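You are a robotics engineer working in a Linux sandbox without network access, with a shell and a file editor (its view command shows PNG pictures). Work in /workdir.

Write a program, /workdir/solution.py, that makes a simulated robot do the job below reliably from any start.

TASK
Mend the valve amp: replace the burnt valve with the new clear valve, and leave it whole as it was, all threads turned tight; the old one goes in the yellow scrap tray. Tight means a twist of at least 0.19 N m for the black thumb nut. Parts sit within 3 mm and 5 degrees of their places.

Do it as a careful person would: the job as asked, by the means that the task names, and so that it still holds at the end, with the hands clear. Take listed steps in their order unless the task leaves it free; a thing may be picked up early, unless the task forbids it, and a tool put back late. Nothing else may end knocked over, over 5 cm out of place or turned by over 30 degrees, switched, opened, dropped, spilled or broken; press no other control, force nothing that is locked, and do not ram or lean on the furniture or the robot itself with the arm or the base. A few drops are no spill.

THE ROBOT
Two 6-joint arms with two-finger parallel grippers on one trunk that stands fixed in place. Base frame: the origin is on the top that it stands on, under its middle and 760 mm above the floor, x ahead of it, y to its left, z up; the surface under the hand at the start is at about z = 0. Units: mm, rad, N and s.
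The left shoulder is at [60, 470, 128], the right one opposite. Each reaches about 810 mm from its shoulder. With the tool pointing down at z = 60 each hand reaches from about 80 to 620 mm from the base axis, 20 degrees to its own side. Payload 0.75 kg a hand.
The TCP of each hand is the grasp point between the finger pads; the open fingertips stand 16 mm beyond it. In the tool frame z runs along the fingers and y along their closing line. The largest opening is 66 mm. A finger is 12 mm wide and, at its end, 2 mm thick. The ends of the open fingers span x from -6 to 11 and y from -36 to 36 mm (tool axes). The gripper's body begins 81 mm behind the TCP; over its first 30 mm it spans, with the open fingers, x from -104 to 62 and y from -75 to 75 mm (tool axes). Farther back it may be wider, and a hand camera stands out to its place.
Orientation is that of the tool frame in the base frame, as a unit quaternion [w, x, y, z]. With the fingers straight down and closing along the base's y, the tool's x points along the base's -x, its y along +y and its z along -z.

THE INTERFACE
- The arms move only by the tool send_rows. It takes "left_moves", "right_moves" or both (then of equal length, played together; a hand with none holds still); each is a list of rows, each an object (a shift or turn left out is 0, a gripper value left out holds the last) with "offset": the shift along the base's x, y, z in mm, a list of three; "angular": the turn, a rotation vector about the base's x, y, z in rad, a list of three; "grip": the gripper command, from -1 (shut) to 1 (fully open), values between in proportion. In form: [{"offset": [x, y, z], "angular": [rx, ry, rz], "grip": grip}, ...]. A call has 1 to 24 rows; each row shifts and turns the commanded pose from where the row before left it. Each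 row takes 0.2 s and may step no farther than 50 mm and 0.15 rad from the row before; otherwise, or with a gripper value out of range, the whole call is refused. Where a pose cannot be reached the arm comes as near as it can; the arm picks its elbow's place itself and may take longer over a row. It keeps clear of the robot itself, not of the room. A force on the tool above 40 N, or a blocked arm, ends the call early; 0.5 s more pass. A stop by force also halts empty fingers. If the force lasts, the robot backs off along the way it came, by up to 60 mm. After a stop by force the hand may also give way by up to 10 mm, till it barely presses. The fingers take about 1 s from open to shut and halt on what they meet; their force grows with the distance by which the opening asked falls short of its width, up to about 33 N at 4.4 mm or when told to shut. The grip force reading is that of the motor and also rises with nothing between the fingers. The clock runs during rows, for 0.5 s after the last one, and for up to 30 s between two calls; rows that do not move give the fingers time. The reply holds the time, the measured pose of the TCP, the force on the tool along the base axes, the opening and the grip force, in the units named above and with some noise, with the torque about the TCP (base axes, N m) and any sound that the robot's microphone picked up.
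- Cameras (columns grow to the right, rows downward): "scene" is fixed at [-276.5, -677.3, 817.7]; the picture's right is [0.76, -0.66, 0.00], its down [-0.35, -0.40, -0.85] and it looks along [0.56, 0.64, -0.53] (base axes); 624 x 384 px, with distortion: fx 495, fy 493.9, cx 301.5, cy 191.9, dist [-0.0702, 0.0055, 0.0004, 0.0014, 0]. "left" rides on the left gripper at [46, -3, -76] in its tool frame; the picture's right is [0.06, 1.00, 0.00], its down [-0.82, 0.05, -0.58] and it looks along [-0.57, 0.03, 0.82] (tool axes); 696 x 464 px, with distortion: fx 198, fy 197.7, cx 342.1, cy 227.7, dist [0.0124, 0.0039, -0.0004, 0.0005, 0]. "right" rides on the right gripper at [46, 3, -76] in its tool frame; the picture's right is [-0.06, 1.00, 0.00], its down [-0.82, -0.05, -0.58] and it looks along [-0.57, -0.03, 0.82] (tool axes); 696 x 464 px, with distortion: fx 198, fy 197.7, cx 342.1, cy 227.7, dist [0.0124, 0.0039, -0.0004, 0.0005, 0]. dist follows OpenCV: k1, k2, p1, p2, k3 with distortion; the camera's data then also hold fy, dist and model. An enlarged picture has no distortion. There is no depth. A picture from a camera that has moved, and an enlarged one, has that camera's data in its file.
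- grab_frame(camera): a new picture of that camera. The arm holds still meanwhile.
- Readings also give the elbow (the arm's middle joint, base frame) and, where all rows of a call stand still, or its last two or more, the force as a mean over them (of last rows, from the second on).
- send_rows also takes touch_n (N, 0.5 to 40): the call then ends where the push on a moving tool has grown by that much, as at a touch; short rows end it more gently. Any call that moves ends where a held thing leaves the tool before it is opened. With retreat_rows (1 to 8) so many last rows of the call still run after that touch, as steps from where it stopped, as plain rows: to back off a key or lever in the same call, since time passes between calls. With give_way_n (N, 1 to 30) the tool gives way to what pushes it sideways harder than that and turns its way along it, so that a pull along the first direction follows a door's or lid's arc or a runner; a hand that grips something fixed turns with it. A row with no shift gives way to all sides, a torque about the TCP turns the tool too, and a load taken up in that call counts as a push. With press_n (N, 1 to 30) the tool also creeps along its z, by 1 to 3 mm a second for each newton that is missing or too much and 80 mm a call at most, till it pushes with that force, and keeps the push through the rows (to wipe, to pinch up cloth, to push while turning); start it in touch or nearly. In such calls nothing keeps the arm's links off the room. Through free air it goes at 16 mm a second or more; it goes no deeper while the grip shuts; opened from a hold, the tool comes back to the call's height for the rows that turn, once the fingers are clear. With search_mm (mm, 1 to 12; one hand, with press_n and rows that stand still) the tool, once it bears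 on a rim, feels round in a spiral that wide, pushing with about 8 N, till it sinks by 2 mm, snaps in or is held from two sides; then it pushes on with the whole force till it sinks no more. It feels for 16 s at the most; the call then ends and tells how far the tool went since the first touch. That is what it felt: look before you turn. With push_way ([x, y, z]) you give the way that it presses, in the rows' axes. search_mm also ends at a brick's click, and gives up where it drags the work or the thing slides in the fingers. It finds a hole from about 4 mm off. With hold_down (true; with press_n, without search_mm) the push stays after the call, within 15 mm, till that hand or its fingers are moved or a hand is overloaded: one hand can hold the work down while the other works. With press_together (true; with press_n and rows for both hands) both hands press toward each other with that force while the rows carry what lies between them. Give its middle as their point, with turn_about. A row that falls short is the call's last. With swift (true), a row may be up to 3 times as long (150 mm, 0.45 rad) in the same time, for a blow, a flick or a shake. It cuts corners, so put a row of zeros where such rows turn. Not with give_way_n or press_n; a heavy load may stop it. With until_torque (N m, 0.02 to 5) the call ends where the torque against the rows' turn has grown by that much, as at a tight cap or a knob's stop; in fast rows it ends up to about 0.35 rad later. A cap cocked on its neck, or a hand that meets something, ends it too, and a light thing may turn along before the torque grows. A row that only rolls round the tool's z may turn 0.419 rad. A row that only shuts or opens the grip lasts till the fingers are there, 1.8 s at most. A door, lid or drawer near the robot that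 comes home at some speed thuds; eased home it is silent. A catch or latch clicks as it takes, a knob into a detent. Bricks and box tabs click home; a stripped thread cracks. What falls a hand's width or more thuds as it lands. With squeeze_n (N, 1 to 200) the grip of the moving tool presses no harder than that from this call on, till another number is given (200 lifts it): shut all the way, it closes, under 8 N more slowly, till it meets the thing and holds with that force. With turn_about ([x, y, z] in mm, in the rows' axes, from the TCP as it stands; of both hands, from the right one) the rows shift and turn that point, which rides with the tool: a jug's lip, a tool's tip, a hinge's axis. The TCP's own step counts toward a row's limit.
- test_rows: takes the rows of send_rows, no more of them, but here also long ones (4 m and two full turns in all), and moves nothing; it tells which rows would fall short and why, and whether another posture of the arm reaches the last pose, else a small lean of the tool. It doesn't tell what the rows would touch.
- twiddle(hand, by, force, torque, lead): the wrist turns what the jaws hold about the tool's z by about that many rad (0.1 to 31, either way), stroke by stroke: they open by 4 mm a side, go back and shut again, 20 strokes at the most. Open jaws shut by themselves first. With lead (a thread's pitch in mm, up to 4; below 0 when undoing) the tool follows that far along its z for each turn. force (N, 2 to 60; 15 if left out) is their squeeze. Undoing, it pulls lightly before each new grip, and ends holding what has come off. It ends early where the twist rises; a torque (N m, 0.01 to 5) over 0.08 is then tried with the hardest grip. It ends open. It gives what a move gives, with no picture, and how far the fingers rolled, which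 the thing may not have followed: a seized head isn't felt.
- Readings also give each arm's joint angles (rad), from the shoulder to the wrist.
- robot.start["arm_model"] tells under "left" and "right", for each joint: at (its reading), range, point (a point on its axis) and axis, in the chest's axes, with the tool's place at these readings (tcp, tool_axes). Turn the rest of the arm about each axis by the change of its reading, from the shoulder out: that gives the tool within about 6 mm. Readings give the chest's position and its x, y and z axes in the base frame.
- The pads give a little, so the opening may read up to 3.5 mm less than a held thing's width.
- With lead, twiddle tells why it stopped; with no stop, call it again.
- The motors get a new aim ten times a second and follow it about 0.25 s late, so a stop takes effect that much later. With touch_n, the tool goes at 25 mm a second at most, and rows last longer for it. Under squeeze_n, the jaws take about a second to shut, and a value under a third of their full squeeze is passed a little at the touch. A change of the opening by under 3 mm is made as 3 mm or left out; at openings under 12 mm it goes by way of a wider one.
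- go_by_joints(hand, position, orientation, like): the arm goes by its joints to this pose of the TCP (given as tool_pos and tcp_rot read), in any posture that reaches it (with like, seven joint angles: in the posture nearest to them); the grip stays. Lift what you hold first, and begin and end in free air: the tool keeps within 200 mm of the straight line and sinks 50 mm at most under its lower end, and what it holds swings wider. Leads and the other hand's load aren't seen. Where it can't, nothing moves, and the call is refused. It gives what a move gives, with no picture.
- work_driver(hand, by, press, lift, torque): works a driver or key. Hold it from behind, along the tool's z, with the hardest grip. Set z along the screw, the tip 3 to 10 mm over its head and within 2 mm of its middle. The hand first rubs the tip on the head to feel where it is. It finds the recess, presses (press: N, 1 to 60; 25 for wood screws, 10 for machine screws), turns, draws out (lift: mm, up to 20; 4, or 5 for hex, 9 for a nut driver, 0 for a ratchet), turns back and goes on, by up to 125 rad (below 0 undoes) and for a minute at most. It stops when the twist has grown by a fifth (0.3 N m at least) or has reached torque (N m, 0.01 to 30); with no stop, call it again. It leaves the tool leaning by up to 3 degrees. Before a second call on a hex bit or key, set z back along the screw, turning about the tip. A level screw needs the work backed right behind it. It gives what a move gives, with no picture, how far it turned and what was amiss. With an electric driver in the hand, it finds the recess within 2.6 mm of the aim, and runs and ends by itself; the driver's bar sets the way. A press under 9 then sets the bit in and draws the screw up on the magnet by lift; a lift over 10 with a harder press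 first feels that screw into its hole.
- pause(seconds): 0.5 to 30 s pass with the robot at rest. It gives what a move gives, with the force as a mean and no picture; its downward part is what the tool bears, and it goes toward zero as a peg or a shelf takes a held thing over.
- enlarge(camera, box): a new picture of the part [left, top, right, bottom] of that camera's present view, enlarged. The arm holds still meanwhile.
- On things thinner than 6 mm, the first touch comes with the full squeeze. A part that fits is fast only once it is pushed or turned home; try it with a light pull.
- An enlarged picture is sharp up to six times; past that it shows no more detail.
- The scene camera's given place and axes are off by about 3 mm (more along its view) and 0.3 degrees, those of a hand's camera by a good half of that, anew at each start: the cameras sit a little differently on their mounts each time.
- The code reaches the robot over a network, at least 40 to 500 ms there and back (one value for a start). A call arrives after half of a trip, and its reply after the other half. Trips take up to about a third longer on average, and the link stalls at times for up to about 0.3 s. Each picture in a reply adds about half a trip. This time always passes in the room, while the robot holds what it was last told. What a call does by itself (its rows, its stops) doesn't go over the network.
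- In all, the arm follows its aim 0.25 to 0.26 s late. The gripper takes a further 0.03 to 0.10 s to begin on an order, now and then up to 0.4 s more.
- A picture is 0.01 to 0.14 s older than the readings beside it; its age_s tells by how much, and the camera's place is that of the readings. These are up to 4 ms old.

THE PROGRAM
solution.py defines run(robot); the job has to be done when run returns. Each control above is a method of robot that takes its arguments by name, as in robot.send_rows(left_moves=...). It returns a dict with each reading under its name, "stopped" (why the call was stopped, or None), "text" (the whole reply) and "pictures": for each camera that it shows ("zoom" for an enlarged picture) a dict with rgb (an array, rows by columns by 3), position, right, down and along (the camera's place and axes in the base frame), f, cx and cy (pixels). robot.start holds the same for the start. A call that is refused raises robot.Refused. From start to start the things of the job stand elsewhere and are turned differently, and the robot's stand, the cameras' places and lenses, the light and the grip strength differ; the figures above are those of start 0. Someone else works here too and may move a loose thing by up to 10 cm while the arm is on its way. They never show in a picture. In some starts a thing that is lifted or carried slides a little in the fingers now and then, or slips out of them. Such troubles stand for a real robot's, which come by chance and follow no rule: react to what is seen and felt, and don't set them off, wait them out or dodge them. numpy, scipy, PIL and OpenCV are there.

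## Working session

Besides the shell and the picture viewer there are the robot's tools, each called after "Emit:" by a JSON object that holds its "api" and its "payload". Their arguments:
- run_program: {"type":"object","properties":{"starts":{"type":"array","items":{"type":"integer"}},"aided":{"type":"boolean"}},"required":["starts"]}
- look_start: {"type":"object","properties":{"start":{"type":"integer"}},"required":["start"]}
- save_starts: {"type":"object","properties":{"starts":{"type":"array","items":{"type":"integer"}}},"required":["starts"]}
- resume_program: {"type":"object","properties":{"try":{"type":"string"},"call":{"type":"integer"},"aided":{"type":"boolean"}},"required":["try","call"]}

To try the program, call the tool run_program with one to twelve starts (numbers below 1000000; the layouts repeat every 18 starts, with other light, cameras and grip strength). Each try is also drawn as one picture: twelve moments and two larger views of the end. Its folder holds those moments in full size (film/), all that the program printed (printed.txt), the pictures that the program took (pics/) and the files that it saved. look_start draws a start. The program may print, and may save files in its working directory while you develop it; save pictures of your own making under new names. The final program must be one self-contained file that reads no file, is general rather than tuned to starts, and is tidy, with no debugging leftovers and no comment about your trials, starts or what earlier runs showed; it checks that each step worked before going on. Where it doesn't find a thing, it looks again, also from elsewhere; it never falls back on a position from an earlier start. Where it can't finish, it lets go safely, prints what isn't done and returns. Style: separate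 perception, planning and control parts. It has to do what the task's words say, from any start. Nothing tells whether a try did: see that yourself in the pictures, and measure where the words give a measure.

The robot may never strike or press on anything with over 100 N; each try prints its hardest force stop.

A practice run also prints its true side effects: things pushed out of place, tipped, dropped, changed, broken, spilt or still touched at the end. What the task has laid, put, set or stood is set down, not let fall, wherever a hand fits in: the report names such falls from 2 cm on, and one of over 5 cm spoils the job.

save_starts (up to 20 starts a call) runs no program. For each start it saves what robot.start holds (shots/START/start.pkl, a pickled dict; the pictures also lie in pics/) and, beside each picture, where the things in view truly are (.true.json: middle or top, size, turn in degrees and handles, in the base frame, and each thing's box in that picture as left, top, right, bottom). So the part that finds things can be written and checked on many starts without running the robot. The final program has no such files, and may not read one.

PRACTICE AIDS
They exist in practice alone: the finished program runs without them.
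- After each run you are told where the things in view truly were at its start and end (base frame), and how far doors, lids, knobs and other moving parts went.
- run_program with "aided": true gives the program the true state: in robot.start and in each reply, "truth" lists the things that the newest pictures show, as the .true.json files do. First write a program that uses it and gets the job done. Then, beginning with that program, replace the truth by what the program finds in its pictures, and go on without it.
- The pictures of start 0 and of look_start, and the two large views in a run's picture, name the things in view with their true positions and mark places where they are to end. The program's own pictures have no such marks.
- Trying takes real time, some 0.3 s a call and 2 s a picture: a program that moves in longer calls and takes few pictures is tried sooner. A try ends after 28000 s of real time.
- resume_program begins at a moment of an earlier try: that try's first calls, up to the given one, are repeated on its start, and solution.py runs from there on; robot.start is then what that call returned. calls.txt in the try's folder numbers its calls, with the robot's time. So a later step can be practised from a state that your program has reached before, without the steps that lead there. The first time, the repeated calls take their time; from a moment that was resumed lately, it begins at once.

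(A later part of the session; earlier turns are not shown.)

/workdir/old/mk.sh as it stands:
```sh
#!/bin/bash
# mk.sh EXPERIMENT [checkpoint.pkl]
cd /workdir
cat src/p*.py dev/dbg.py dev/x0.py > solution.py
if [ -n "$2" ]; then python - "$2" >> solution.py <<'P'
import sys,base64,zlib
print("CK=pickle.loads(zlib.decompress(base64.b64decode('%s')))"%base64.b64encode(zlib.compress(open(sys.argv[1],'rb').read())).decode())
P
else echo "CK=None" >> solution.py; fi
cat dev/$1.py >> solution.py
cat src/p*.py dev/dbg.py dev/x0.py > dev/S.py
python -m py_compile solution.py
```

View /workdir/v/a.png

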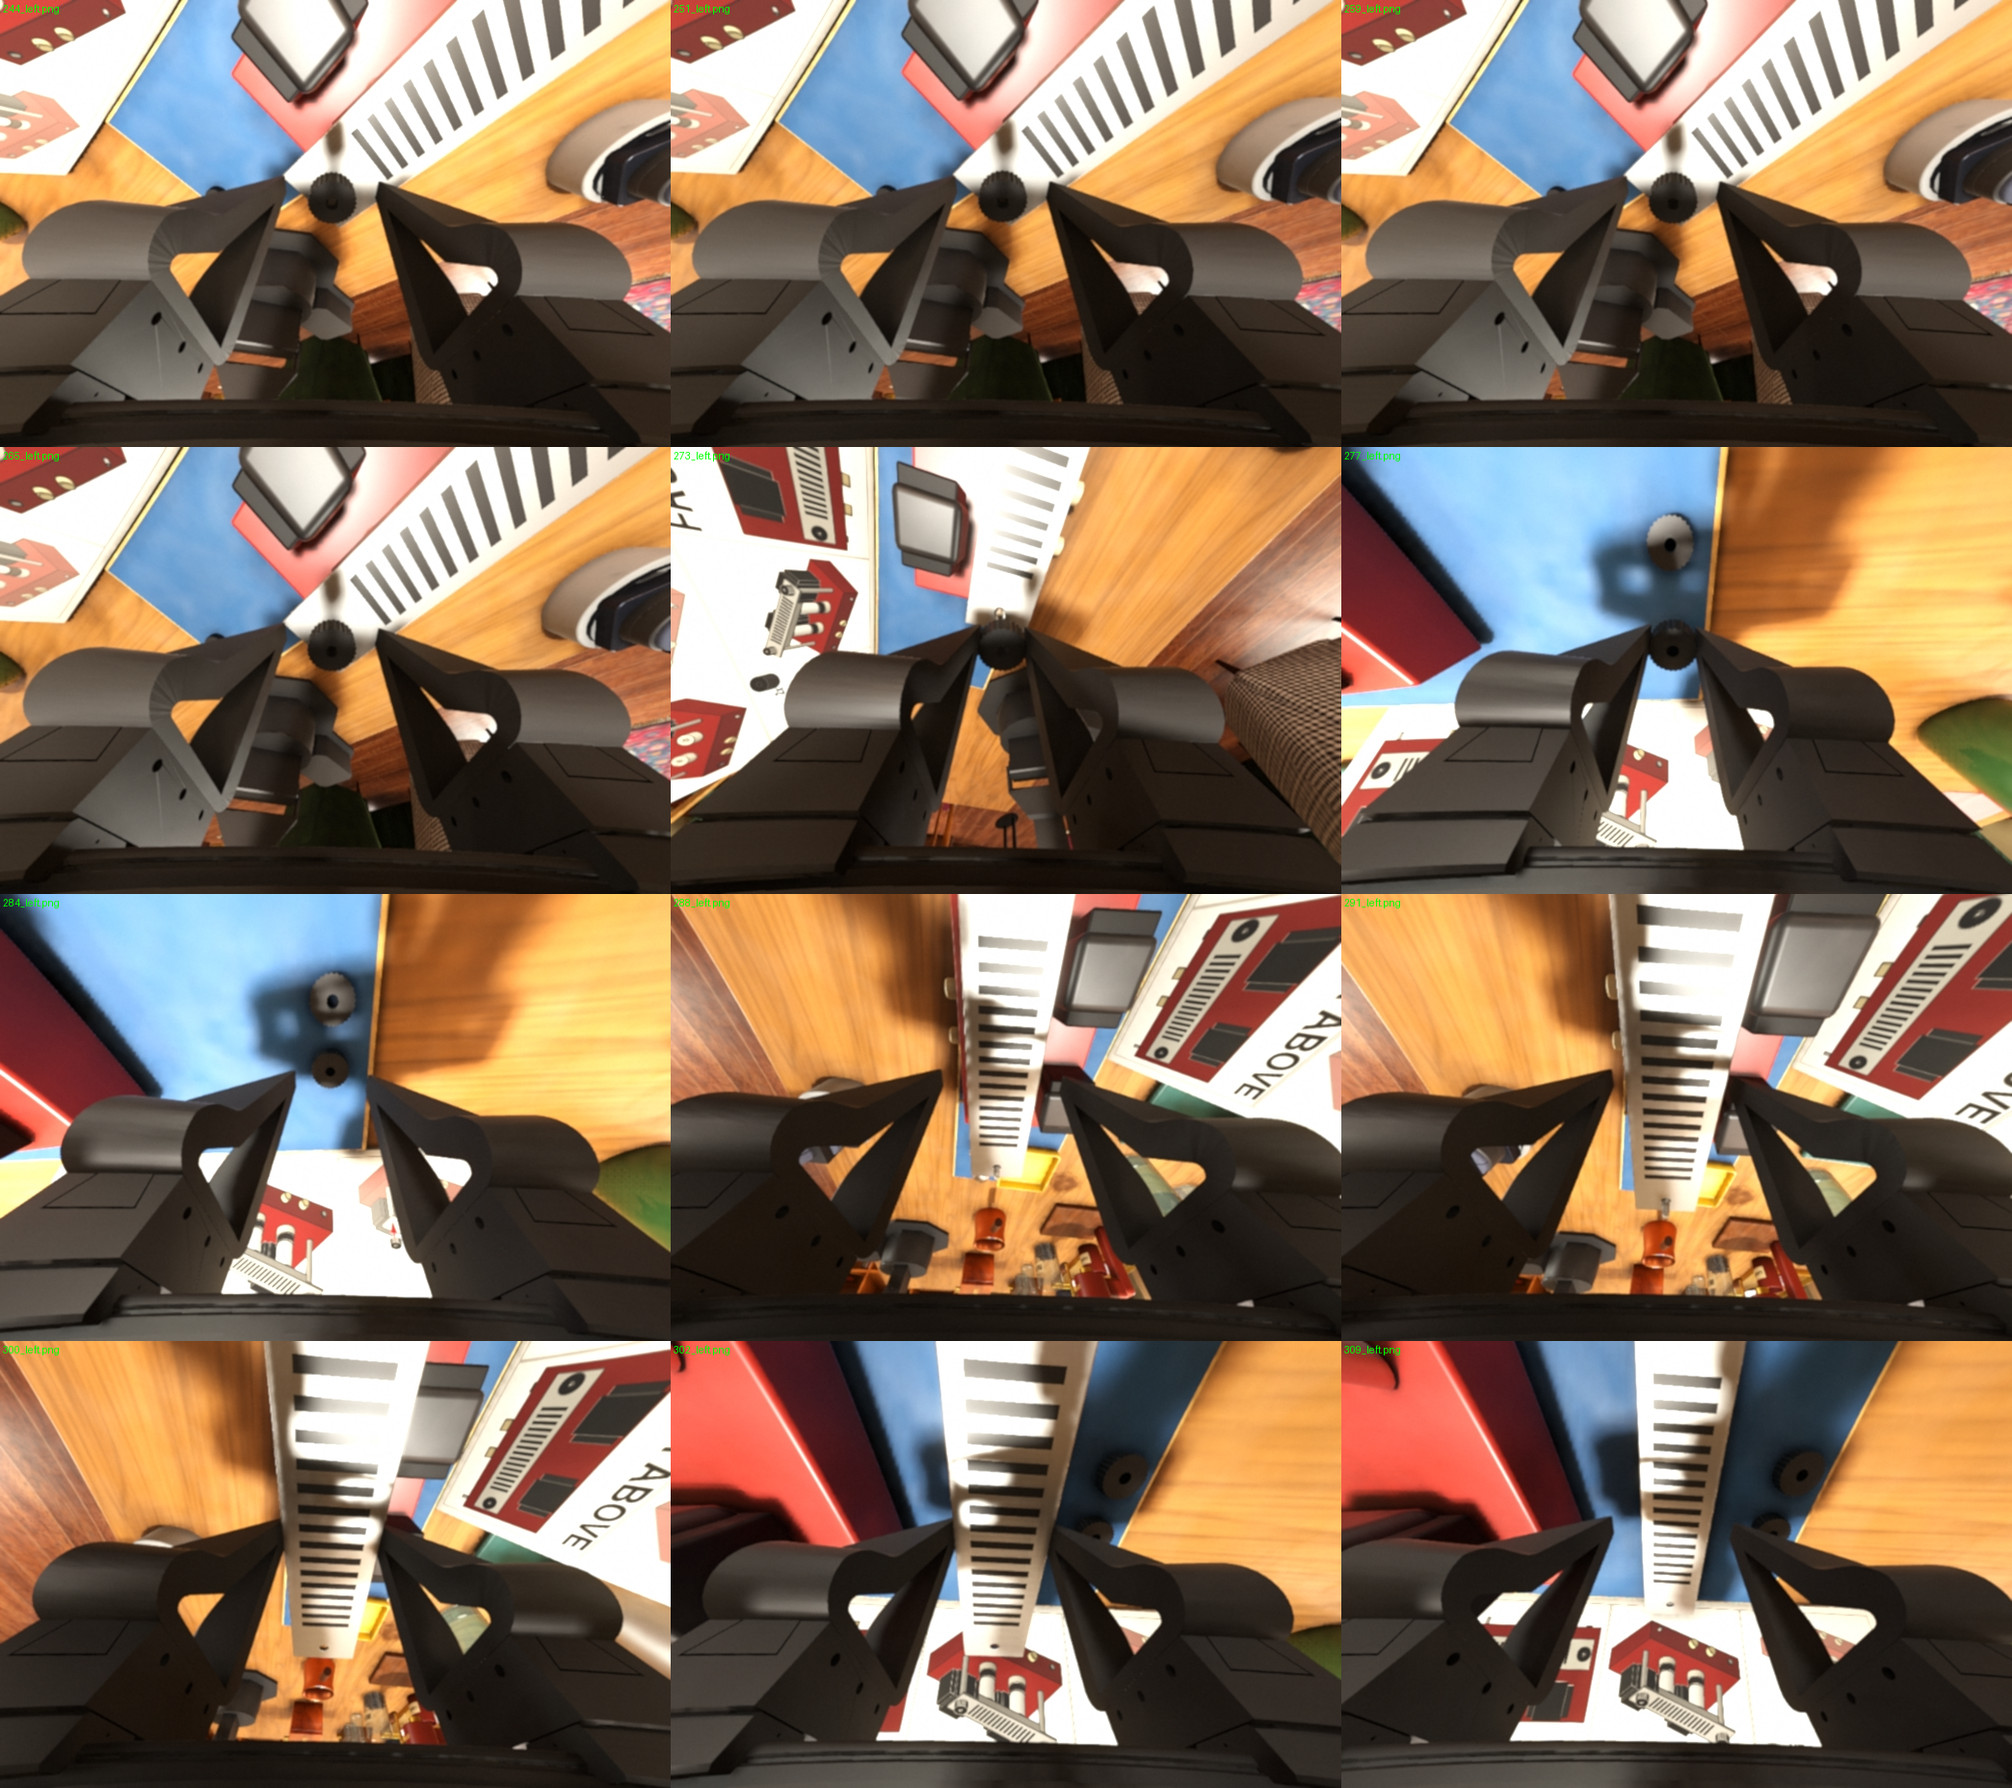

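```bash
cd /workdir && ls && ls src bak dev && wc -l src/*.py && cat dev/mk.sh && diff -r bak/src_v8 src
```

```text
__pycache__
bak
dev
old
pics
runs
shots
solution.py
src
start0
v
bak:
src_v1
src_v2
src_v3
src_v4
src_v5
src_v6
src_v7
src_v8
v1.py

dev:
S.py
dbg.py
ed.py
l2.sh
l3.sh
lg.sh
lint.py
mk.sh
mont.py
pc.py
plot.py
shares.py
slides.py
t1.py
t10.py
t11.py
t12.py
t13.py
t14.py
t15.py
t16.py
t17.py
t18.py
t19.py
t2.py
t20.py
t21.py
t22.py
t23.py
t24.py
t25.py
t26.py
t27.py
t28.py
t29.py
t3.py
t30.py
t31.py
t32.py
t33.py
t34.py
t35.py
t36.py
t37.py
t38.py
t39.py
t4.py
t40.py
t41.py
t5.py
t6.py
t7.py
t8.py
t9.py
tslides.py
v.py
x1.py
x2.py
x3.py

src:
p1_geometry.py
p2_parts.py
p3_perception.py
p3_search.py
p4_planning.py
p5_control.py
p6_job.py
  166 src/p1_geometry.py
  116 src/p2_parts.py
  382 src/p3_perception.py
  348 src/p3_search.py
  272 src/p4_planning.py
  231 src/p5_control.py
  550 src/p6_job.py
 2065 total
#!/bin/bash
# mk.sh [-c checkpoint.pkl] [-s last step] [-x experiment]
cd /workdir
cat src/p*.py dev/dbg.py > dev/S.py; cp dev/S.py solution.py
while getopts c:s:x:d: o; do case $o in
c) python - "$OPTARG" >> solution.py <<'P'
import sys,base64,zlib
print("CK=zlib.decompress(base64.b64decode('%s'))"%base64.b64encode(zlib.compress(open(sys.argv[1],'rb').read())).decode())
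P
;;
s) echo "STOP_AFTER=$OPTARG" >> solution.py;;
d) echo "DROPS=$OPTARG" >> solution.py;;
x) cat dev/$OPTARG.py >> solution.py;;
esac; done
python -m py_compile solution.py
diff -r bak/src_v8/p2_parts.py src/p2_parts.py
79c79
< TRAY_HALF = (51.0, 51.0)
---
> TRAY_HALF = (50.0, 55.0)
81c81,87
< TRAY_HEIGHT = 20.0
---
> TRAY_HEIGHT = 22.0
> FINGER_REACH = 15.7
> 
> # The straight edges of a finger as the hand's camera sees them, in the tool frame with the hand shut.
> FINGER_EDGES = np.array([[(18.1, 22.5, -32.2), (8.8, 4.0, 12.75)],
>                          [(5.0, 0.0, FINGER_REACH), (0.5, 0.0, FINGER_REACH)],
>                          [(-3.3, 0.55, 10.55), (-25.3, 6.6, -50.5)]])
diff -r bak/src_v8/p3_perception.py src/p3_perception.py
106c106
<     MOUNT_ERROR = np.array([1.2, 1.2, 1.2, 0.2 * DEG, 0.2 * DEG, 0.2 * DEG])
---
>     MOUNT_ERROR = np.array([2.0, 2.0, 2.0, 0.2 * DEG, 0.2 * DEG, 0.2 * DEG])
362a363,382
> 
> 
> class FingerFit(Fit):
>     """Brings the outline of the fingers onto the edges in a picture, which tells how the camera sits on the hand."""
> 
>     def doubt(self):
>         return 7 * DEG
> 
>     def match(self, reach):
>         world, layout = self.world, self.world.layout(self.state)
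>         to_camera, self.edges = inverse(layout[world.camera][0]) @ layout[world.hand][0], []
>         for side in (-1, 1):
>             for start, end in (FINGER_EDGES + (0, world.opening / 2, 0)) * (1, side, 1):
>                 points = np.linspace(start, end, 2 + int(norm(end - start) / 2.5))
>                 pixels = self.picture.project(apply(to_camera, points))
>                 way = pixels[-1] - pixels[0]
>                 normals = np.tile(way[::-1] * (-side, side) / norm(way), (len(points), 1))
>                 ways, strength = self.picture.find_edges(pixels, normals, "dark", reach)
>                 self.edges.append(Edges(world.hand, None, points, pixels + ways[:, None] * normals, normals,
>                                         strength > 0.06))
diff -r bak/src_v8/p3_search.py src/p3_search.py
147a148,153
>     def calibrate(self, picture):
>         """Takes the camera's true place on the hand from where a picture shows the empty fingers."""
>         fit = FingerFit(self, picture).track()
>         if fit.shows(self.hand, 0.6):
>             fit.accept()
> 
227a234,235
>         if not self.held:
>             self.calibrate(picture)
diff -r bak/src_v8/p4_planning.py src/p4_planning.py
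7,9d6
< FINGER_REACH = 15.7
< 
< 
diff -r bak/src_v8/p5_control.py src/p5_control.py
46d45
<     CAMERA_SHIFT = shift(-2.8)
51,52c50,51
<         mount = inverse(self.command) @ Picture(robot.start["pictures"][side]).pose
<         self.bench = Bench(self.chain, self.CAMERA_SHIFT @ mount)
---
>         self.whole = Picture(robot.start["pictures"][side])
>         self.bench = Bench(self.chain, inverse(self.command) @ self.whole.pose)
54a54
>         self.bench.calibrate(self.whole)
```

```bash
cd /workdir && bash dev/mk.sh && cat src/p1_geometry.py src/p2_parts.py
```

```text
"""Mend the valve amp: guard off, burnt valve to the scrap tray, new valve in, guard and nuts back.

Units are mm, rad, N and s. Poses are 4 x 4 matrices, twists are (shift, turn) six-vectors.
"""
from contextlib import suppress

import cv2
import numpy as np
from numpy.linalg import norm
from scipy.ndimage import gaussian_filter1d
from scipy.spatial import ConvexHull, cKDTree
from scipy.spatial.transform import Rotation

DEG = np.pi / 180
UP = np.array([0.0, 0.0, 1.0])


class Trouble(Exception):
    """A step did not work."""


# ======================================================================================
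# Geometry
# ======================================================================================

def rot(vector):
    return cv2.Rodrigues(np.array(vector, float))[0]


def rotvec(matrix):
    return Rotation.from_matrix(matrix).as_rotvec()


def frame(rotation=None, origin=(0, 0, 0)):
    pose = np.eye(4)
    pose[:3, 3] = origin
    if rotation is not None:
        pose[:3, :3] = rotation
    return pose


def quaternion_frame(quaternion, origin):
    return frame(Rotation.from_quat(np.roll(quaternion, -1)).as_matrix(), origin)


def quaternion_of(pose):
    return np.roll(Rotation.from_matrix(pose[:3, :3]).as_quat(), 1)


def axes_frame(axes, origin):
    return frame(Rotation.from_matrix(np.array(axes, float).T).as_matrix(), origin)


def shift(x=0.0, y=0.0, z=0.0):
    return frame(None, (x, y, z))


def upright(origin, yaw=0.0):
    return frame(rot((0, 0, yaw)), origin)


def small(twist):
    return frame(rot(twist[3:]), twist[:3])


def inverse(pose):
    return frame(pose[:3, :3].T, -pose[:3, :3].T @ pose[:3, 3])


def apply(pose, points):
    return np.asarray(points, float) @ pose[:3, :3].T + pose[:3, 3]


def gap(start, goal):
    """The shift and turn, in base axes, that lead from one pose to another."""
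    return np.r_[goal[:3, 3] - start[:3, 3], rotvec(goal[:3, :3] @ start[:3, :3].T)]


def moved(pose, twist):
    return frame(rot(twist[3:]) @ pose[:3, :3], pose[:3, 3] + twist[:3])


def twist_map(pose):
    """Maps a twist in a frame's own axes to the same motion about the base's origin."""
    result = np.zeros((6, 6))
    result[:3, :3] = result[3:, 3:] = pose[:3, :3]
    result[:3, 3:] = np.cross(pose[:3, 3], pose[:3, :3].T).T
    return result


def yaw_of(pose):
    """The heading that lies square to the frame's y axis."""
    return np.arctan2(-pose[0, 1], pose[1, 1])


def tilt_of(pose):
    return np.arccos(min(abs(pose[2, 2]), 1.0))


def raised(pose, height):
    return shift(z=height) @ pose


def heading_way(yaw):
    return np.array([np.cos(yaw), np.sin(yaw), 0.0])


def spread(sideways, height, tilt=0.0, yaw=0.0):
    """The standard deviations of a pose, given in mm and degrees."""
    return np.array([sideways, sideways, height, tilt * DEG, tilt * DEG, yaw * DEG])


def wrap(angle, period=2 * np.pi):
    return (angle + period / 2) % period - period / 2


def pointing_down(point, yaw, lean=0.0):
    """A tool pose with the camera behind the fingers, which lean forward along the heading."""
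    return frame(rot((0, 0, yaw)) @ rot((0, np.pi - lean, 0)), point)


class Chain:
    """The kinematics of one arm, from the robot's own description of it."""

    def __init__(self, start, side):
        model = start["arm_model"][side]
        chest = axes_frame(start["chest axes"], start["chest position"])
        self.live = [i for i, axis in enumerate(model["axis"]) if norm(axis) > 0.5]
        self.zero = np.array(model["at"])[self.live]
        self.limits = np.array(model["range"])[self.live]
        self.points = apply(chest, np.array(model["point"])[self.live])
        axes = np.array(model["axis"])[self.live] @ chest[:3, :3].T
        self.axes = axes / norm(axes, axis=1, keepdims=True)
        self.tool = chest @ axes_frame(model["tool_axes"], model["tcp"])
        self.shoulder = self.points[1]

    def forward(self, joints):
        """The tool's pose, and each joint's twist about the base's origin as a column."""
        pose, axes, points = np.eye(4), [], []
        for axis, point, angle in zip(self.axes, self.points, joints - self.zero):
            axes.append(pose[:3, :3] @ axis)
            points.append(apply(pose, point))
            turn = rot(axis * angle)
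            pose = pose @ frame(turn, point - turn @ point)
        return pose @ self.tool, np.hstack([np.cross(points, axes), axes]).T

    def solve(self, goal, joints):
        """The joint angles next to the given ones that reach the goal, or None."""
        for _ in range(25):
            pose, twists = self.forward(joints)
            error = gap(pose, goal)
            if norm(error[:3]) < 0.01 and norm(error[3:]) < 5e-5:
                return joints
            twists[:3] += np.cross(twists[3:].T, pose[:3, 3]).T
            step = np.linalg.lstsq(twists, error, rcond=None)[0]
            joints = joints + step * min(1.0, 0.4 / norm(step))
        return None

    def torques(self, joints, force):
        """The joint torques (N m) with which the tool exerts this force."""
        pose, twists = self.forward(joints)
        return (twists[:3].T + np.cross(twists[3:].T, pose[:3, 3])) @ force / 1000

    def allows(self, joints, margin=0.05):
        return joints is not None and bool(np.all((joints > self.limits[:, 0] + margin)
                                                  & (joints < self.limits[:, 1] - margin)))


# ======================================================================================
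# The parts: their shapes, each in its own frame with z up
# ======================================================================================

class Solid:
    """A convex piece of a part, or a flat marking on it.

    The cue says how its outline stands out in a picture (None: it only hides other things);
    clear is how far from that outline, in mm, no other edge can be taken for it.
    Only an opaque solid hides what lies behind it.
    """

    def __init__(self, points, cue=None, clear=0.0, opaque=True):
        self.points, self.cue, self.clear, self.opaque = np.array(points, float), cue, clear, opaque
        self.planes, self.skin = None, self.points
        if np.ptp(self.points[:, 2]) > 0:
            hull = ConvexHull(self.points)
            self.planes = np.unique(hull.equations.round(5), axis=0)
            steps = np.ceil(np.ptp(self.points, axis=0).max() / 5)
            mixes = [(a, b, steps - a - b) for a in np.arange(steps + 1) for b in np.arange(steps + 1 - a)]
            skin = (np.array(mixes) / steps @ self.points[hull.simplices]).reshape(-1, 3)
            self.skin = skin[np.unique(np.round(skin / 5), axis=0, return_index=True)[1]]


def box(half_x, half_y, heights, at=(0, 0), radius=0.0):
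    """The corners of a box whose upright edges may be rounded."""
    angles = np.radians([a + b for a in (0, 90, 180, 270) for b in (1, 30, 60, 89)])
    ways = np.column_stack([np.cos(angles), np.sin(angles)])
    rim = at + np.sign(ways) * (half_x - radius, half_y - radius) + radius * ways
    return [(x, y, z) for x, y in np.unique(rim, axis=0) for z in heights]


def soft_box(half_x, half_y, heights, at, radius):
    """The corners of a box whose upright and upper edges are rounded."""
    points = box(half_x, half_y, heights[:1], at, radius)
    for angle in np.radians([0, 30, 60, 90]):
        inset = radius * (1 - np.cos(angle))
        points += box(half_x - inset, half_y - inset, [heights[1] - radius * (1 - np.sin(angle))], at, radius - inset)
    return points


def lathe(profile, at=(0, 0)):
    angles = np.arange(32) * np.pi / 16
    return [(at[0] + r * np.cos(a), at[1] + r * np.sin(a), z) for r, z in profile for a in angles]


def cylinder(radius, heights, at=(0, 0)):
    return lathe([(radius, z) for z in heights], at)


MAT_HALF = (95.4, 295.1)
MAT_HEIGHT = 11.0
BLOCK_AT = (-44.8, -185.0)
BLOCK_HEIGHT = 14.1
CHASSIS_HALF = (69.95, 114.75)
CHASSIS_HEIGHT = 50.3
STUDS = ((-25.0, -92.0), (-25.0, 92.0))
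STUD_HEIGHT = 153.0
SOCKETS = ((-25.0, -36.0), (-25.0, 36.0))
SOCKET_HEIGHT = 62.5
GUARD_AT = (-25.0, 0.0)
GUARD_HALF = (23.9, 105.85)
GUARD_HEIGHT = 141.0
GUARD_PLATE = 2.2
GUARD_DEPTH = 13.0
SLOT_PITCH = 9.0
NUT_RADIUS = 12.25
NUT_HEIGHT = 12.0
THREAD_LENGTH = 6.0
THREAD_PITCH = 1.0
VALVE_RADIUS = 15.8
GLASS_RADIUS = 14.45
VALVE_HEIGHT = 68.0
PIN_LENGTH = 11.5
CONTACT_LENGTH = 8.5
VALVE_MIDDLE = (VALVE_HEIGHT - PIN_LENGTH) / 2
TRAY_HALF = (50.0, 55.0)
TRAY_FLOOR = 4.0
TRAY_HEIGHT = 22.0
FINGER_REACH = 15.7

# The straight edges of a finger as the hand's camera sees them, in the tool frame with the hand shut.
FINGER_EDGES = np.array([[(18.1, 22.5, -32.2), (8.8, 4.0, 12.75)],
                         [(5.0, 0.0, FINGER_REACH), (0.5, 0.0, FINGER_REACH)],
                         [(-3.3, 0.55, 10.55), (-25.3, 6.6, -50.5)]])

BOARD = [Solid(box(*MAT_HALF, [0]), "blue", 60),
         Solid(box(23.9, 23.9, [0, BLOCK_HEIGHT], BLOCK_AT), "warm", 15)]
AMP = [Solid(soft_box(*CHASSIS_HALF, [7.7, CHASSIS_HEIGHT], (0, 0), 3), "red", 60),
       Solid(box(7, 100, [14, 34], (-77, 0))),
       *(Solid(box(20.5, 31.6, [CHASSIS_HEIGHT, 95.1], (43, y), 1), "dark", 4) for y in (-55, 55)),
       *(Solid(soft_box(25, 21.7, [CHASSIS_HEIGHT, 101], (43, y), 6)) for y in (-55, 55)),
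       *(Solid(cylinder(17.1, [CHASSIS_HEIGHT, SOCKET_HEIGHT], at)) for at in SOCKETS),
       *(Solid(cylinder(17.1, [SOCKET_HEIGHT], at), "light", 4) for at in SOCKETS),
       *(Solid(cylinder(4.6, [SOCKET_HEIGHT], at), "dark", 2.5) for at in SOCKETS),
       *(Solid(cylinder(5.4, [CHASSIS_HEIGHT, GUARD_HEIGHT - 3], at), "any", 3) for at in STUDS),
       *(Solid(cylinder(3, [GUARD_HEIGHT - 3, STUD_HEIGHT - 1.5], at)) for at in STUDS),
       *(Solid(cylinder(2.05, [STUD_HEIGHT], at), "light", 1.5) for at in STUDS)]
GUARD = [Solid(box(*GUARD_HALF, [-GUARD_PLATE, 0]), "any", 8),
         Solid(box(GUARD_HALF[0], 80, [-GUARD_DEPTH, -GUARD_PLATE])),
         *(Solid(box(15.92, 1.94, [0], (0, SLOT_PITCH * i)), "dark", 2.5) for i in range(-7, 8))]
NUT = [Solid(cylinder(NUT_RADIUS, [0, NUT_HEIGHT]), "any", 6),
       Solid(cylinder(NUT_RADIUS, [NUT_HEIGHT]), "any", 3),
       Solid(cylinder(3.2, [NUT_HEIGHT]), "dark", 3)]
BULB = [(13, 15), (GLASS_RADIUS, 17.5), (GLASS_RADIUS, 56), (12.5, 63), (3, VALVE_HEIGHT)]
VALVE = [Solid(cylinder(VALVE_RADIUS, [0, 15]), "dark", 4),
         Solid(lathe(BULB), "any", 4)]
CLEAR_VALVE = [VALVE[0],
               Solid(lathe(BULB), "any", 3, opaque=False),
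               Solid(lathe([(12, 51), *BULB[2:]])),
               Solid(cylinder(8.8, [23.5, 50.5]), "any", 1.5)]
TRAY = [Solid(box(*TRAY_HALF, [0, TRAY_FLOOR])),
        *(Solid(box(2, TRAY_HALF[1], [0, TRAY_HEIGHT], (side * (TRAY_HALF[0] - 2), 0))) for side in (-1, 1)),
        *(Solid(box(TRAY_HALF[0], 2, [0, TRAY_HEIGHT], (0, side * (TRAY_HALF[1] - 2)))) for side in (-1, 1))]
```

```bash
cd /workdir && cat src/p3_perception.py
```

```text
# ======================================================================================
# Perception
# ======================================================================================

def brightness(rgb):
    return rgb.sum(-1) + 45.0


CUES = {
    "blue": lambda c: 3 * (c[..., 2] - c[..., 0]) / brightness(c),
    "warm": lambda c: 3 * (c[..., 0] - c[..., 2]) / brightness(c),
    "red": lambda c: 3 * (c[..., 0] - (c[..., 1] + c[..., 2]) / 2) / brightness(c),
    "light": lambda c: np.log(brightness(c)),
    "dark": lambda c: -np.log(brightness(c)),
}


def hue_within(centre, width, least_saturation, least_value):
    return lambda h, s, v: (abs(wrap(h - centre, 360)) < width) & (s > least_saturation) & (v > least_value)


COLOURS = {
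    "red": hue_within(0, 13, 0.4, 0.1),
    "blue": hue_within(210, 30, 0.2, 0.08),
    "warm": hue_within(45, 23, 0.1, 0.15),
    "yellow": hue_within(56, 10, 0.45, 0.3),
    "glaring": lambda h, s, v: v > 0.9,
    "grey": lambda h, s, v: s * v < 0.22 * v + 0.03,
    "dark": lambda h, s, v: v < 0.65 * cv2.morphologyEx(v, cv2.MORPH_CLOSE, np.ones((35, 35), np.uint8)),
}


class Picture:
    """One picture with its lens. Points are given in the camera's own frame."""

    def __init__(self, data):
        self.rgb = np.asarray(data["rgb"], np.float32)
        self.size = np.array(self.rgb.shape[1::-1])
        self.focal = np.array([data["f"], data.get("fy", data["f"])])
        self.centre = np.array([data["cx"], data["cy"]])
        self.dist = np.array(data.get("dist", np.zeros(5)), float)
        self.pose = axes_frame([data["right"], data["down"], data["along"]], data["position"])
        self.lens = np.eye(4)

    def project(self, points):
        depth = np.maximum(points[..., 2], 1.0)
        x, y = points[..., 0] / depth, points[..., 1] / depth
        k1, k2, p1, p2, k3 = self.dist
        r2 = np.minimum(x * x + y * y, 6.0)
        gain = 1 + r2 * (k1 + r2 * (k2 + r2 * k3))
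        bent = np.stack([x * gain + 2 * p1 * x * y + p2 * (r2 + 2 * x * x),
                         y * gain + 2 * p2 * x * y + p1 * (r2 + 2 * y * y)], -1)
        return bent * self.focal + self.centre

    def shows(self, points, border=4):
        pixels = self.project(points)
        inside = np.all((pixels > border) & (pixels < self.size - 1 - border), axis=-1)
        return inside & (points[..., 2] > 15)

    def colours(self, pixels):
        pixels = pixels.astype(np.float32)
        return cv2.remap(self.rgb, pixels[..., 0], pixels[..., 1], cv2.INTER_LINEAR,
                         borderMode=cv2.BORDER_REPLICATE)

    def mask(self, colour):
        """Where the picture has this colour."""
        smooth = cv2.GaussianBlur(self.rgb, (0, 0), 0.8) / 255
        return COLOURS[colour](*cv2.split(cv2.cvtColor(smooth, cv2.COLOR_RGB2HSV)))

    def find_edges(self, pixels, normals, cue, reach):
        """Searches along each outward normal; gives the way to the best edge, and its strength."""
        steps = np.arange(-reach - 4, reach + 4.01, 0.5)
        lines = pixels[:, None] + steps[:, None] * normals[:, None]
        along = normals[:, None, ::-1] * (-1, 1)
        profile = sum(self.colours(lines + k * along) for k in (-1, 0, 1)) / 3
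        change = 2 * gaussian_filter1d(profile, 1.5, axis=1, order=1)
        if cue == "any":
            strength = 1.7 * norm(change, axis=2) / gaussian_filter1d(brightness(profile), 3, axis=1)
        else:
            strength = -2 * gaussian_filter1d(CUES[cue](profile), 2, axis=1, order=1)
        rows = np.arange(len(pixels))
        best = 8 + np.argmax((strength * np.exp(-0.35 * (steps / reach) ** 2))[:, 8:-8], axis=1)
        slope = np.einsum("nsc,nc->ns", change, profile[rows, best + 4] - profile[rows, best - 4])
        near = best[:, None] + np.arange(-3, 4)
        peak = near[rows, np.argmax(slope[rows[:, None], near], axis=1)]
        before, at, after = (slope[rows, peak + k] for k in (-1, 0, 1))
        fraction = np.clip(0.5 * (before - after) / np.minimum(before - 2 * at + after, -1e-6), -1, 1)
        return steps[peak] + 0.5 * fraction, strength[rows, best]


class Body:
    """A rigid thing whose pose is estimated, relative to the thing that carries it."""

    def __init__(self, name, solids, slot):
        self.name, self.kind, self.solids, self.slot = name, name.split()[-1], solids, slot
        self.parent, self.seat, self.located, self.last_seen = None, np.eye(4), False, np.zeros(3)


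class World:
    """One Kalman filter over the arm's reading errors, the camera's mount and all parts' poses."""

    JOINT_ERROR = np.array([1.5, 1.5, 1.5, 2.5, 2.5, 3.0]) * DEG
    HAND_ERROR = np.array([0.7, 0.7, 0.7, 0.4 * DEG, 0.4 * DEG, 0.4 * DEG])
    MOUNT_ERROR = np.array([2.0, 2.0, 2.0, 0.2 * DEG, 0.2 * DEG, 0.2 * DEG])

    def __init__(self, chain, mount):
        self.chain, self.joints, self.opening = chain, chain.zero, 66.0
        self.roll = mount[0, 0]
        self.state, self.cov = np.zeros(6), np.diag(self.JOINT_ERROR ** 2)
        self.bodies = []
        self.hand, self.camera = self.add("hand", []), self.add("camera", [])
        self.put(self.hand, None, np.eye(4), self.HAND_ERROR)
        self.put(self.camera, self.hand, mount, self.MOUNT_ERROR)

    def add(self, name, solids):
        body = Body(name, solids, slice(len(self.state), len(self.state) + 6))
        self.state, self.cov = np.pad(self.state, (0, 6)), np.pad(self.cov, (0, 6))
        self.bodies.append(body)
        return body

    @property
    def parts(self):
        return [body for body in self.bodies if body.solids and body.located]

    def put(self, body, parent, seat, doubt):
        """Starts a body's estimate anew, at this pose on this parent."""
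        body.parent, body.seat, body.located = parent, seat, True
        self.state[body.slot] = self.cov[body.slot] = self.cov[:, body.slot] = 0
        self.loosen(body, doubt)

    def loosen(self, body, doubt):
        self.cov[body.slot, body.slot] += np.diag(np.square(doubt))

    def snapshot(self):
        return self.state.copy(), self.cov.copy(), [(body.parent, body.seat, body.located) for body in self.bodies]

    def restore(self, snapshot):
        self.state, self.cov = snapshot[0].copy(), snapshot[1].copy()
        for body, placing in zip(self.bodies, snapshot[2]):
            body.parent, body.seat, body.located = placing

    def follow(self, joints, opening):
        """Takes new joint readings; what was known of the hand's local error fades as it moves."""
        kept, slot = np.exp(-norm(joints - self.joints) / 0.3), self.hand.slot
        self.joints, self.opening = joints, opening
        self.state[slot] *= kept
        self.cov[slot] *= kept
        self.cov[:, slot] *= kept
        self.loosen(self.hand, self.HAND_ERROR * np.sqrt(1 - kept ** 2))

    def layout(self, state):
        """Each body's pose, and how it moves with the state."""
        result = {None: (np.eye(4), np.zeros((6, len(state))))}

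        def place(body):
            if body not in result:
                base, sway = place(body.parent)
                sway = sway.copy()
                if body is self.hand:
                    base, sway[:, :6] = self.chain.forward(self.joints + state[:6])
                pose = base @ body.seat @ small(state[body.slot])
                sway[:, body.slot] = twist_map(frame((base @ body.seat)[:3, :3], pose[:3, 3]))
                result[body] = pose, sway
            return result[body]

        for body in self.bodies:
            place(body)
        return result

    def pose(self, body, on=None):
        layout = self.layout(self.state)
        return inverse(layout[on][0]) @ layout[body][0]

    def joints_for(self, pose, near):
        """The joint readings at which the hand truly has this pose, or None."""
        offsets = self.state[:6]
        joints = self.chain.solve(pose @ inverse(small(self.state[self.hand.slot])), near + offsets)
        return None if joints is None else joints - offsets

    def behind_fingers(self, points):
        """Which points (camera frame) lie behind the fingers, at their present opening."""
        x, y = np.moveaxis(points[..., :2] / np.maximum(points[..., 2:], 1.0), -1, 0)
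        across, down = abs(x + self.roll * y), y - self.roll * x + 0.228
        tip = self.opening * 0.0052
        return (down > -0.04 + 0.08 * (across - tip)) & (across > tip * (1 + 1.08 * np.maximum(down, 0)) - 0.035)


class Edges:
    """Points on a solid's outline (in its body's frame), and where the picture shows them."""

    def __init__(self, body, solid, points, pixels, normals, found):
        self.body, self.solid, self.points = body, solid, points
        self.pixels, self.normals, self.found = pixels, normals, found


class Fit:
    """Brings the outlines of the parts onto the edges in a picture of the hand's camera."""

    SPACING = 6.0

    def __init__(self, world, picture):
        self.world, self.picture = world, picture
        self.state, self.cov, self.edges = world.state, world.cov, []

    def outline(self, solid, to_view):
        """Evenly spread points of a solid's silhouette, with their pixels and outward normals."""
        corners = apply(to_view, solid.points)
        if corners[:, 2].max() < 15:
            return None
        eye = inverse(to_view)[:3, 3]
        towards = solid.points - eye
        if solid.planes is None:
            if eye[2] < solid.points[0, 2] + 1:
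                return None
            axis = np.array([0, 0, -1.0])
        else:
            axis = -solid.planes[np.argmax(solid.planes @ np.r_[eye, 1]), :3]
        if (towards @ axis).min() < 1:
            return None
        side = np.cross(axis, np.eye(3)[np.argmin(abs(axis))])
        flat = towards @ np.column_stack([side, np.cross(axis, side)]) / (towards @ axis)[:, None]
        ring = solid.points[ConvexHull(flat).vertices]
        ring = np.vstack([ring, ring[:1]])
        run = np.r_[0, np.cumsum(norm(np.diff(ring, axis=0), axis=1))]
        depth = max(norm(towards, axis=1).min(), 60.0)
        count = int(np.clip(run[-1] * self.picture.focal[0] / depth / self.SPACING, 12, 260))
        at = (np.arange(count) + 0.5) * run[-1] / count
        points, ahead, behind = (np.column_stack([np.interp(at + d, run, c, period=run[-1]) for c in ring.T])
                                 for d in (0, 0.4 * run[-1] / count, -0.4 * run[-1] / count))
        straight = norm(ahead - behind, axis=1) > 0.77 * run[-1] / count
        keep = straight & self.picture.shows(apply(to_view, points))
        pixels, ahead, behind = (self.picture.project(apply(to_view, p[keep])) for p in (points, ahead, behind))
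        normals = (ahead - behind)[:, ::-1] * (1, -1)
        return points[keep], pixels, normals / (norm(normals, axis=1, keepdims=True) + 1e-9)

    def hidden(self, points, layout, margin=0.0):
        """Which of these points (base frame) the fingers or other solids hide from the camera."""
        camera = layout[self.world.camera][0]
        result = self.world.behind_fingers(apply(inverse(camera), points))
        for body in self.world.parts:
            to_body = inverse(layout[body][0])
            eye, ends = apply(to_body, camera[:3, 3]), apply(to_body, points)
            length = norm(ends - eye, axis=1)
            for solid in body.solids:
                if solid.planes is None or not solid.opaque:
                    continue
                height = solid.planes @ np.r_[eye, 1] - margin
                rate = (ends - eye) @ solid.planes[:, :3].T
                cross = -height / np.where(abs(rate) < 1e-9, 1e-9, rate)
                enters = np.where(rate < 0, cross, 0).max(1)
                leaves = np.where(rate >= 0, cross, np.inf).min(1)
                result |= (enters < leaves) & (enters < 1 - (1.5 + 2 * margin) / length)
        return result

    def visible(self, solids):
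        """What is in view of the outlines of these (body, solid) pairs: body, solid, points, pixels, normals."""
        layout = self.world.layout(self.state)
        to_camera = inverse(layout[self.world.camera][0] @ self.picture.lens)
        drawn = [(body, solid, self.outline(solid, to_camera @ layout[body][0])) for body, solid in solids]
        drawn = [(body, solid, outline) for body, solid, outline in drawn if outline and len(outline[0])]
        if not drawn:
            return []
        points = [apply(layout[body][0], outline[0]) for body, _, outline in drawn]
        seen = np.split(~self.hidden(np.vstack(points), layout), np.cumsum([len(each) for each in points])[:-1])
        return [(body, solid, *(values[keep] for values in outline))
                for (body, solid, outline), keep in zip(drawn, seen) if keep.any()]

    def match(self, reach):
        """Looks for the edges of all solids that can't be mistaken within this reach (pixels)."""
        layout, solids = self.world.layout(self.state), []
        for body in self.world.parts:
            for solid in body.solids:
                depth = norm(apply(layout[body][0], solid.points.mean(0)) - layout[self.world.camera][0][:3, 3])
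                if solid.cue and reach <= max(2.5, solid.clear * self.picture.focal[0] / depth):
                    solids.append((body, solid))
        self.edges = []
        for body, solid, points, pixels, normals in self.visible(solids):
            way, strength = self.picture.find_edges(pixels, normals, solid.cue, reach)
            self.edges.append(Edges(body, solid, points, pixels + way[:, None] * normals, normals, strength > 0.04))

    def slide(self, body, reach):
        """Shifts a body's outline sideways by up to reach mm. Gives the best contrast along it, and that shift."""
        steps = np.arange(-reach, reach + 0.1, 1.5)
        shifts = np.stack(np.meshgrid(steps, steps, [0.0]), -1).reshape(-1, 3)
        to_camera = inverse(self.world.pose(self.world.camera) @ self.picture.lens)
        total, count = np.zeros(len(shifts)), 20
        for _, solid, points, _, normals in self.visible([(body, solid) for solid in body.solids if solid.cue]):
            pixels = self.picture.project(apply(to_camera, apply(self.world.pose(body), points) + shifts[:, None]))
            across = normals * self.picture.focal[0] / 300
            inner, outer = self.picture.colours(pixels - across), self.picture.colours(pixels + across)
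            contrast = (1.7 * norm(inner - outer, axis=-1) / brightness((inner + outer) / 2) if solid.cue == "any"
                        else CUES[solid.cue](inner) - CUES[solid.cue](outer))
            total, count = total + np.clip(contrast, 0, 0.4).sum(1), count + len(points)
        return total.max() / count, shifts[np.argmax(total)]

    def misfit(self, edges, layout):
        """The misfit in pixels, its change with the state, and the misfit that is to be expected."""
        (pose, sway), (camera, camera_sway) = layout[edges.body], layout[self.world.camera]
        camera = camera @ self.picture.lens
        points = apply(pose, edges.points)
        seen = apply(inverse(camera), points)
        error = np.sum((self.picture.project(seen) - edges.pixels) * edges.normals, axis=1)
        scale = self.picture.focal[0] / seen[:, 2:]
        pull = scale * np.column_stack([edges.normals, -np.sum(edges.normals * seen[:, :2], axis=1) / seen[:, 2]])
        pull = pull @ camera[:3, :3].T
        slope = np.hstack([pull, np.cross(points, pull)]) @ (sway - camera_sway)
        return error, slope, np.hypot(0.35, 0.15 * norm(pull, axis=1))

    def solve(self, reach):
        prior, cov = self.world.state, self.world.cov
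        for _ in range(4 if self.edges else 0):
            layout = self.world.layout(self.state)
            error, slope, noise = map(np.concatenate, zip(*(self.misfit(e, layout) for e in self.edges)))
            noise = np.maximum(noise, reach / 8)
            weight = np.concatenate([e.found for e in self.edges]) / (1 + (error / noise) ** 2) / (3 * noise) ** 2
            information = slope.T @ (slope * weight[:, None])
            self.cov = np.linalg.solve(np.eye(len(prior)) + cov @ information, cov)
            self.state = prior + self.cov @ (slope.T @ (weight * (slope @ (self.state - prior) - error)))

    def doubt(self):
        """The angle by which the least certain part may lie off its expected place in the view."""
        layout, angles = self.world.layout(self.state), [1.2 * DEG]
        camera, camera_sway = layout[self.world.camera]
        for body in self.world.parts:
            pose, sway = layout[body]
            sway, way = sway - camera_sway, pose[:3, 3] - camera[:3, 3]
            sway = np.cross((sway[:3] + np.cross(sway[3:].T, pose[:3, 3]).T).T, way / (way @ way))
            angles.append(2 * np.sqrt(np.trace(sway.T @ self.cov @ sway)))
        return min(max(angles), 6 * DEG)

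    def track(self):
        """Fits from coarse to fine."""
        reach = self.doubt() * self.picture.focal[0]
        while True:
            self.match(max(round(reach), 2))
            self.solve(reach)
            if reach < 1.5:
                return self
            reach *= 0.55

    def agreement(self, *things):
        """How many outline points of these bodies or solids are in view, and the share that lies on edges."""
        layout, good = self.world.layout(self.state), [np.zeros(0)]
        for edges in self.edges:
            if edges.body in things or edges.solid in things:
                error, _, noise = self.misfit(edges, layout)
                good.append(edges.found & (abs(error) < 2 * noise))
        good = np.concatenate(good)
        return len(good), good.sum() / max(len(good), 1)

    def shows(self, thing, share=0.55):
        count, good = self.agreement(thing)
        return count >= 12 and good >= share

    def score(self, *bodies):
        count, good = self.agreement(*bodies)
        return count * (good - 0.4)

    def accept(self):
        self.world.state, self.world.cov = self.state.copy(), (self.cov + self.cov.T) / 2


class FingerFit(Fit):
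    """Brings the outline of the fingers onto the edges in a picture, which tells how the camera sits on the hand."""

    def doubt(self):
        return 7 * DEG

    def match(self, reach):
        world, layout = self.world, self.world.layout(self.state)
        to_camera, self.edges = inverse(layout[world.camera][0]) @ layout[world.hand][0], []
        for side in (-1, 1):
            for start, end in (FINGER_EDGES + (0, world.opening / 2, 0)) * (1, side, 1):
                points = np.linspace(start, end, 2 + int(norm(end - start) / 2.5))
                pixels = self.picture.project(apply(to_camera, points))
                way = pixels[-1] - pixels[0]
                normals = np.tile(way[::-1] * (-side, side) / norm(way), (len(points), 1))
                ways, strength = self.picture.find_edges(pixels, normals, "dark", reach)
                self.edges.append(Edges(world.hand, None, points, pixels + ways[:, None] * normals, normals,
                                        strength > 0.06))
```

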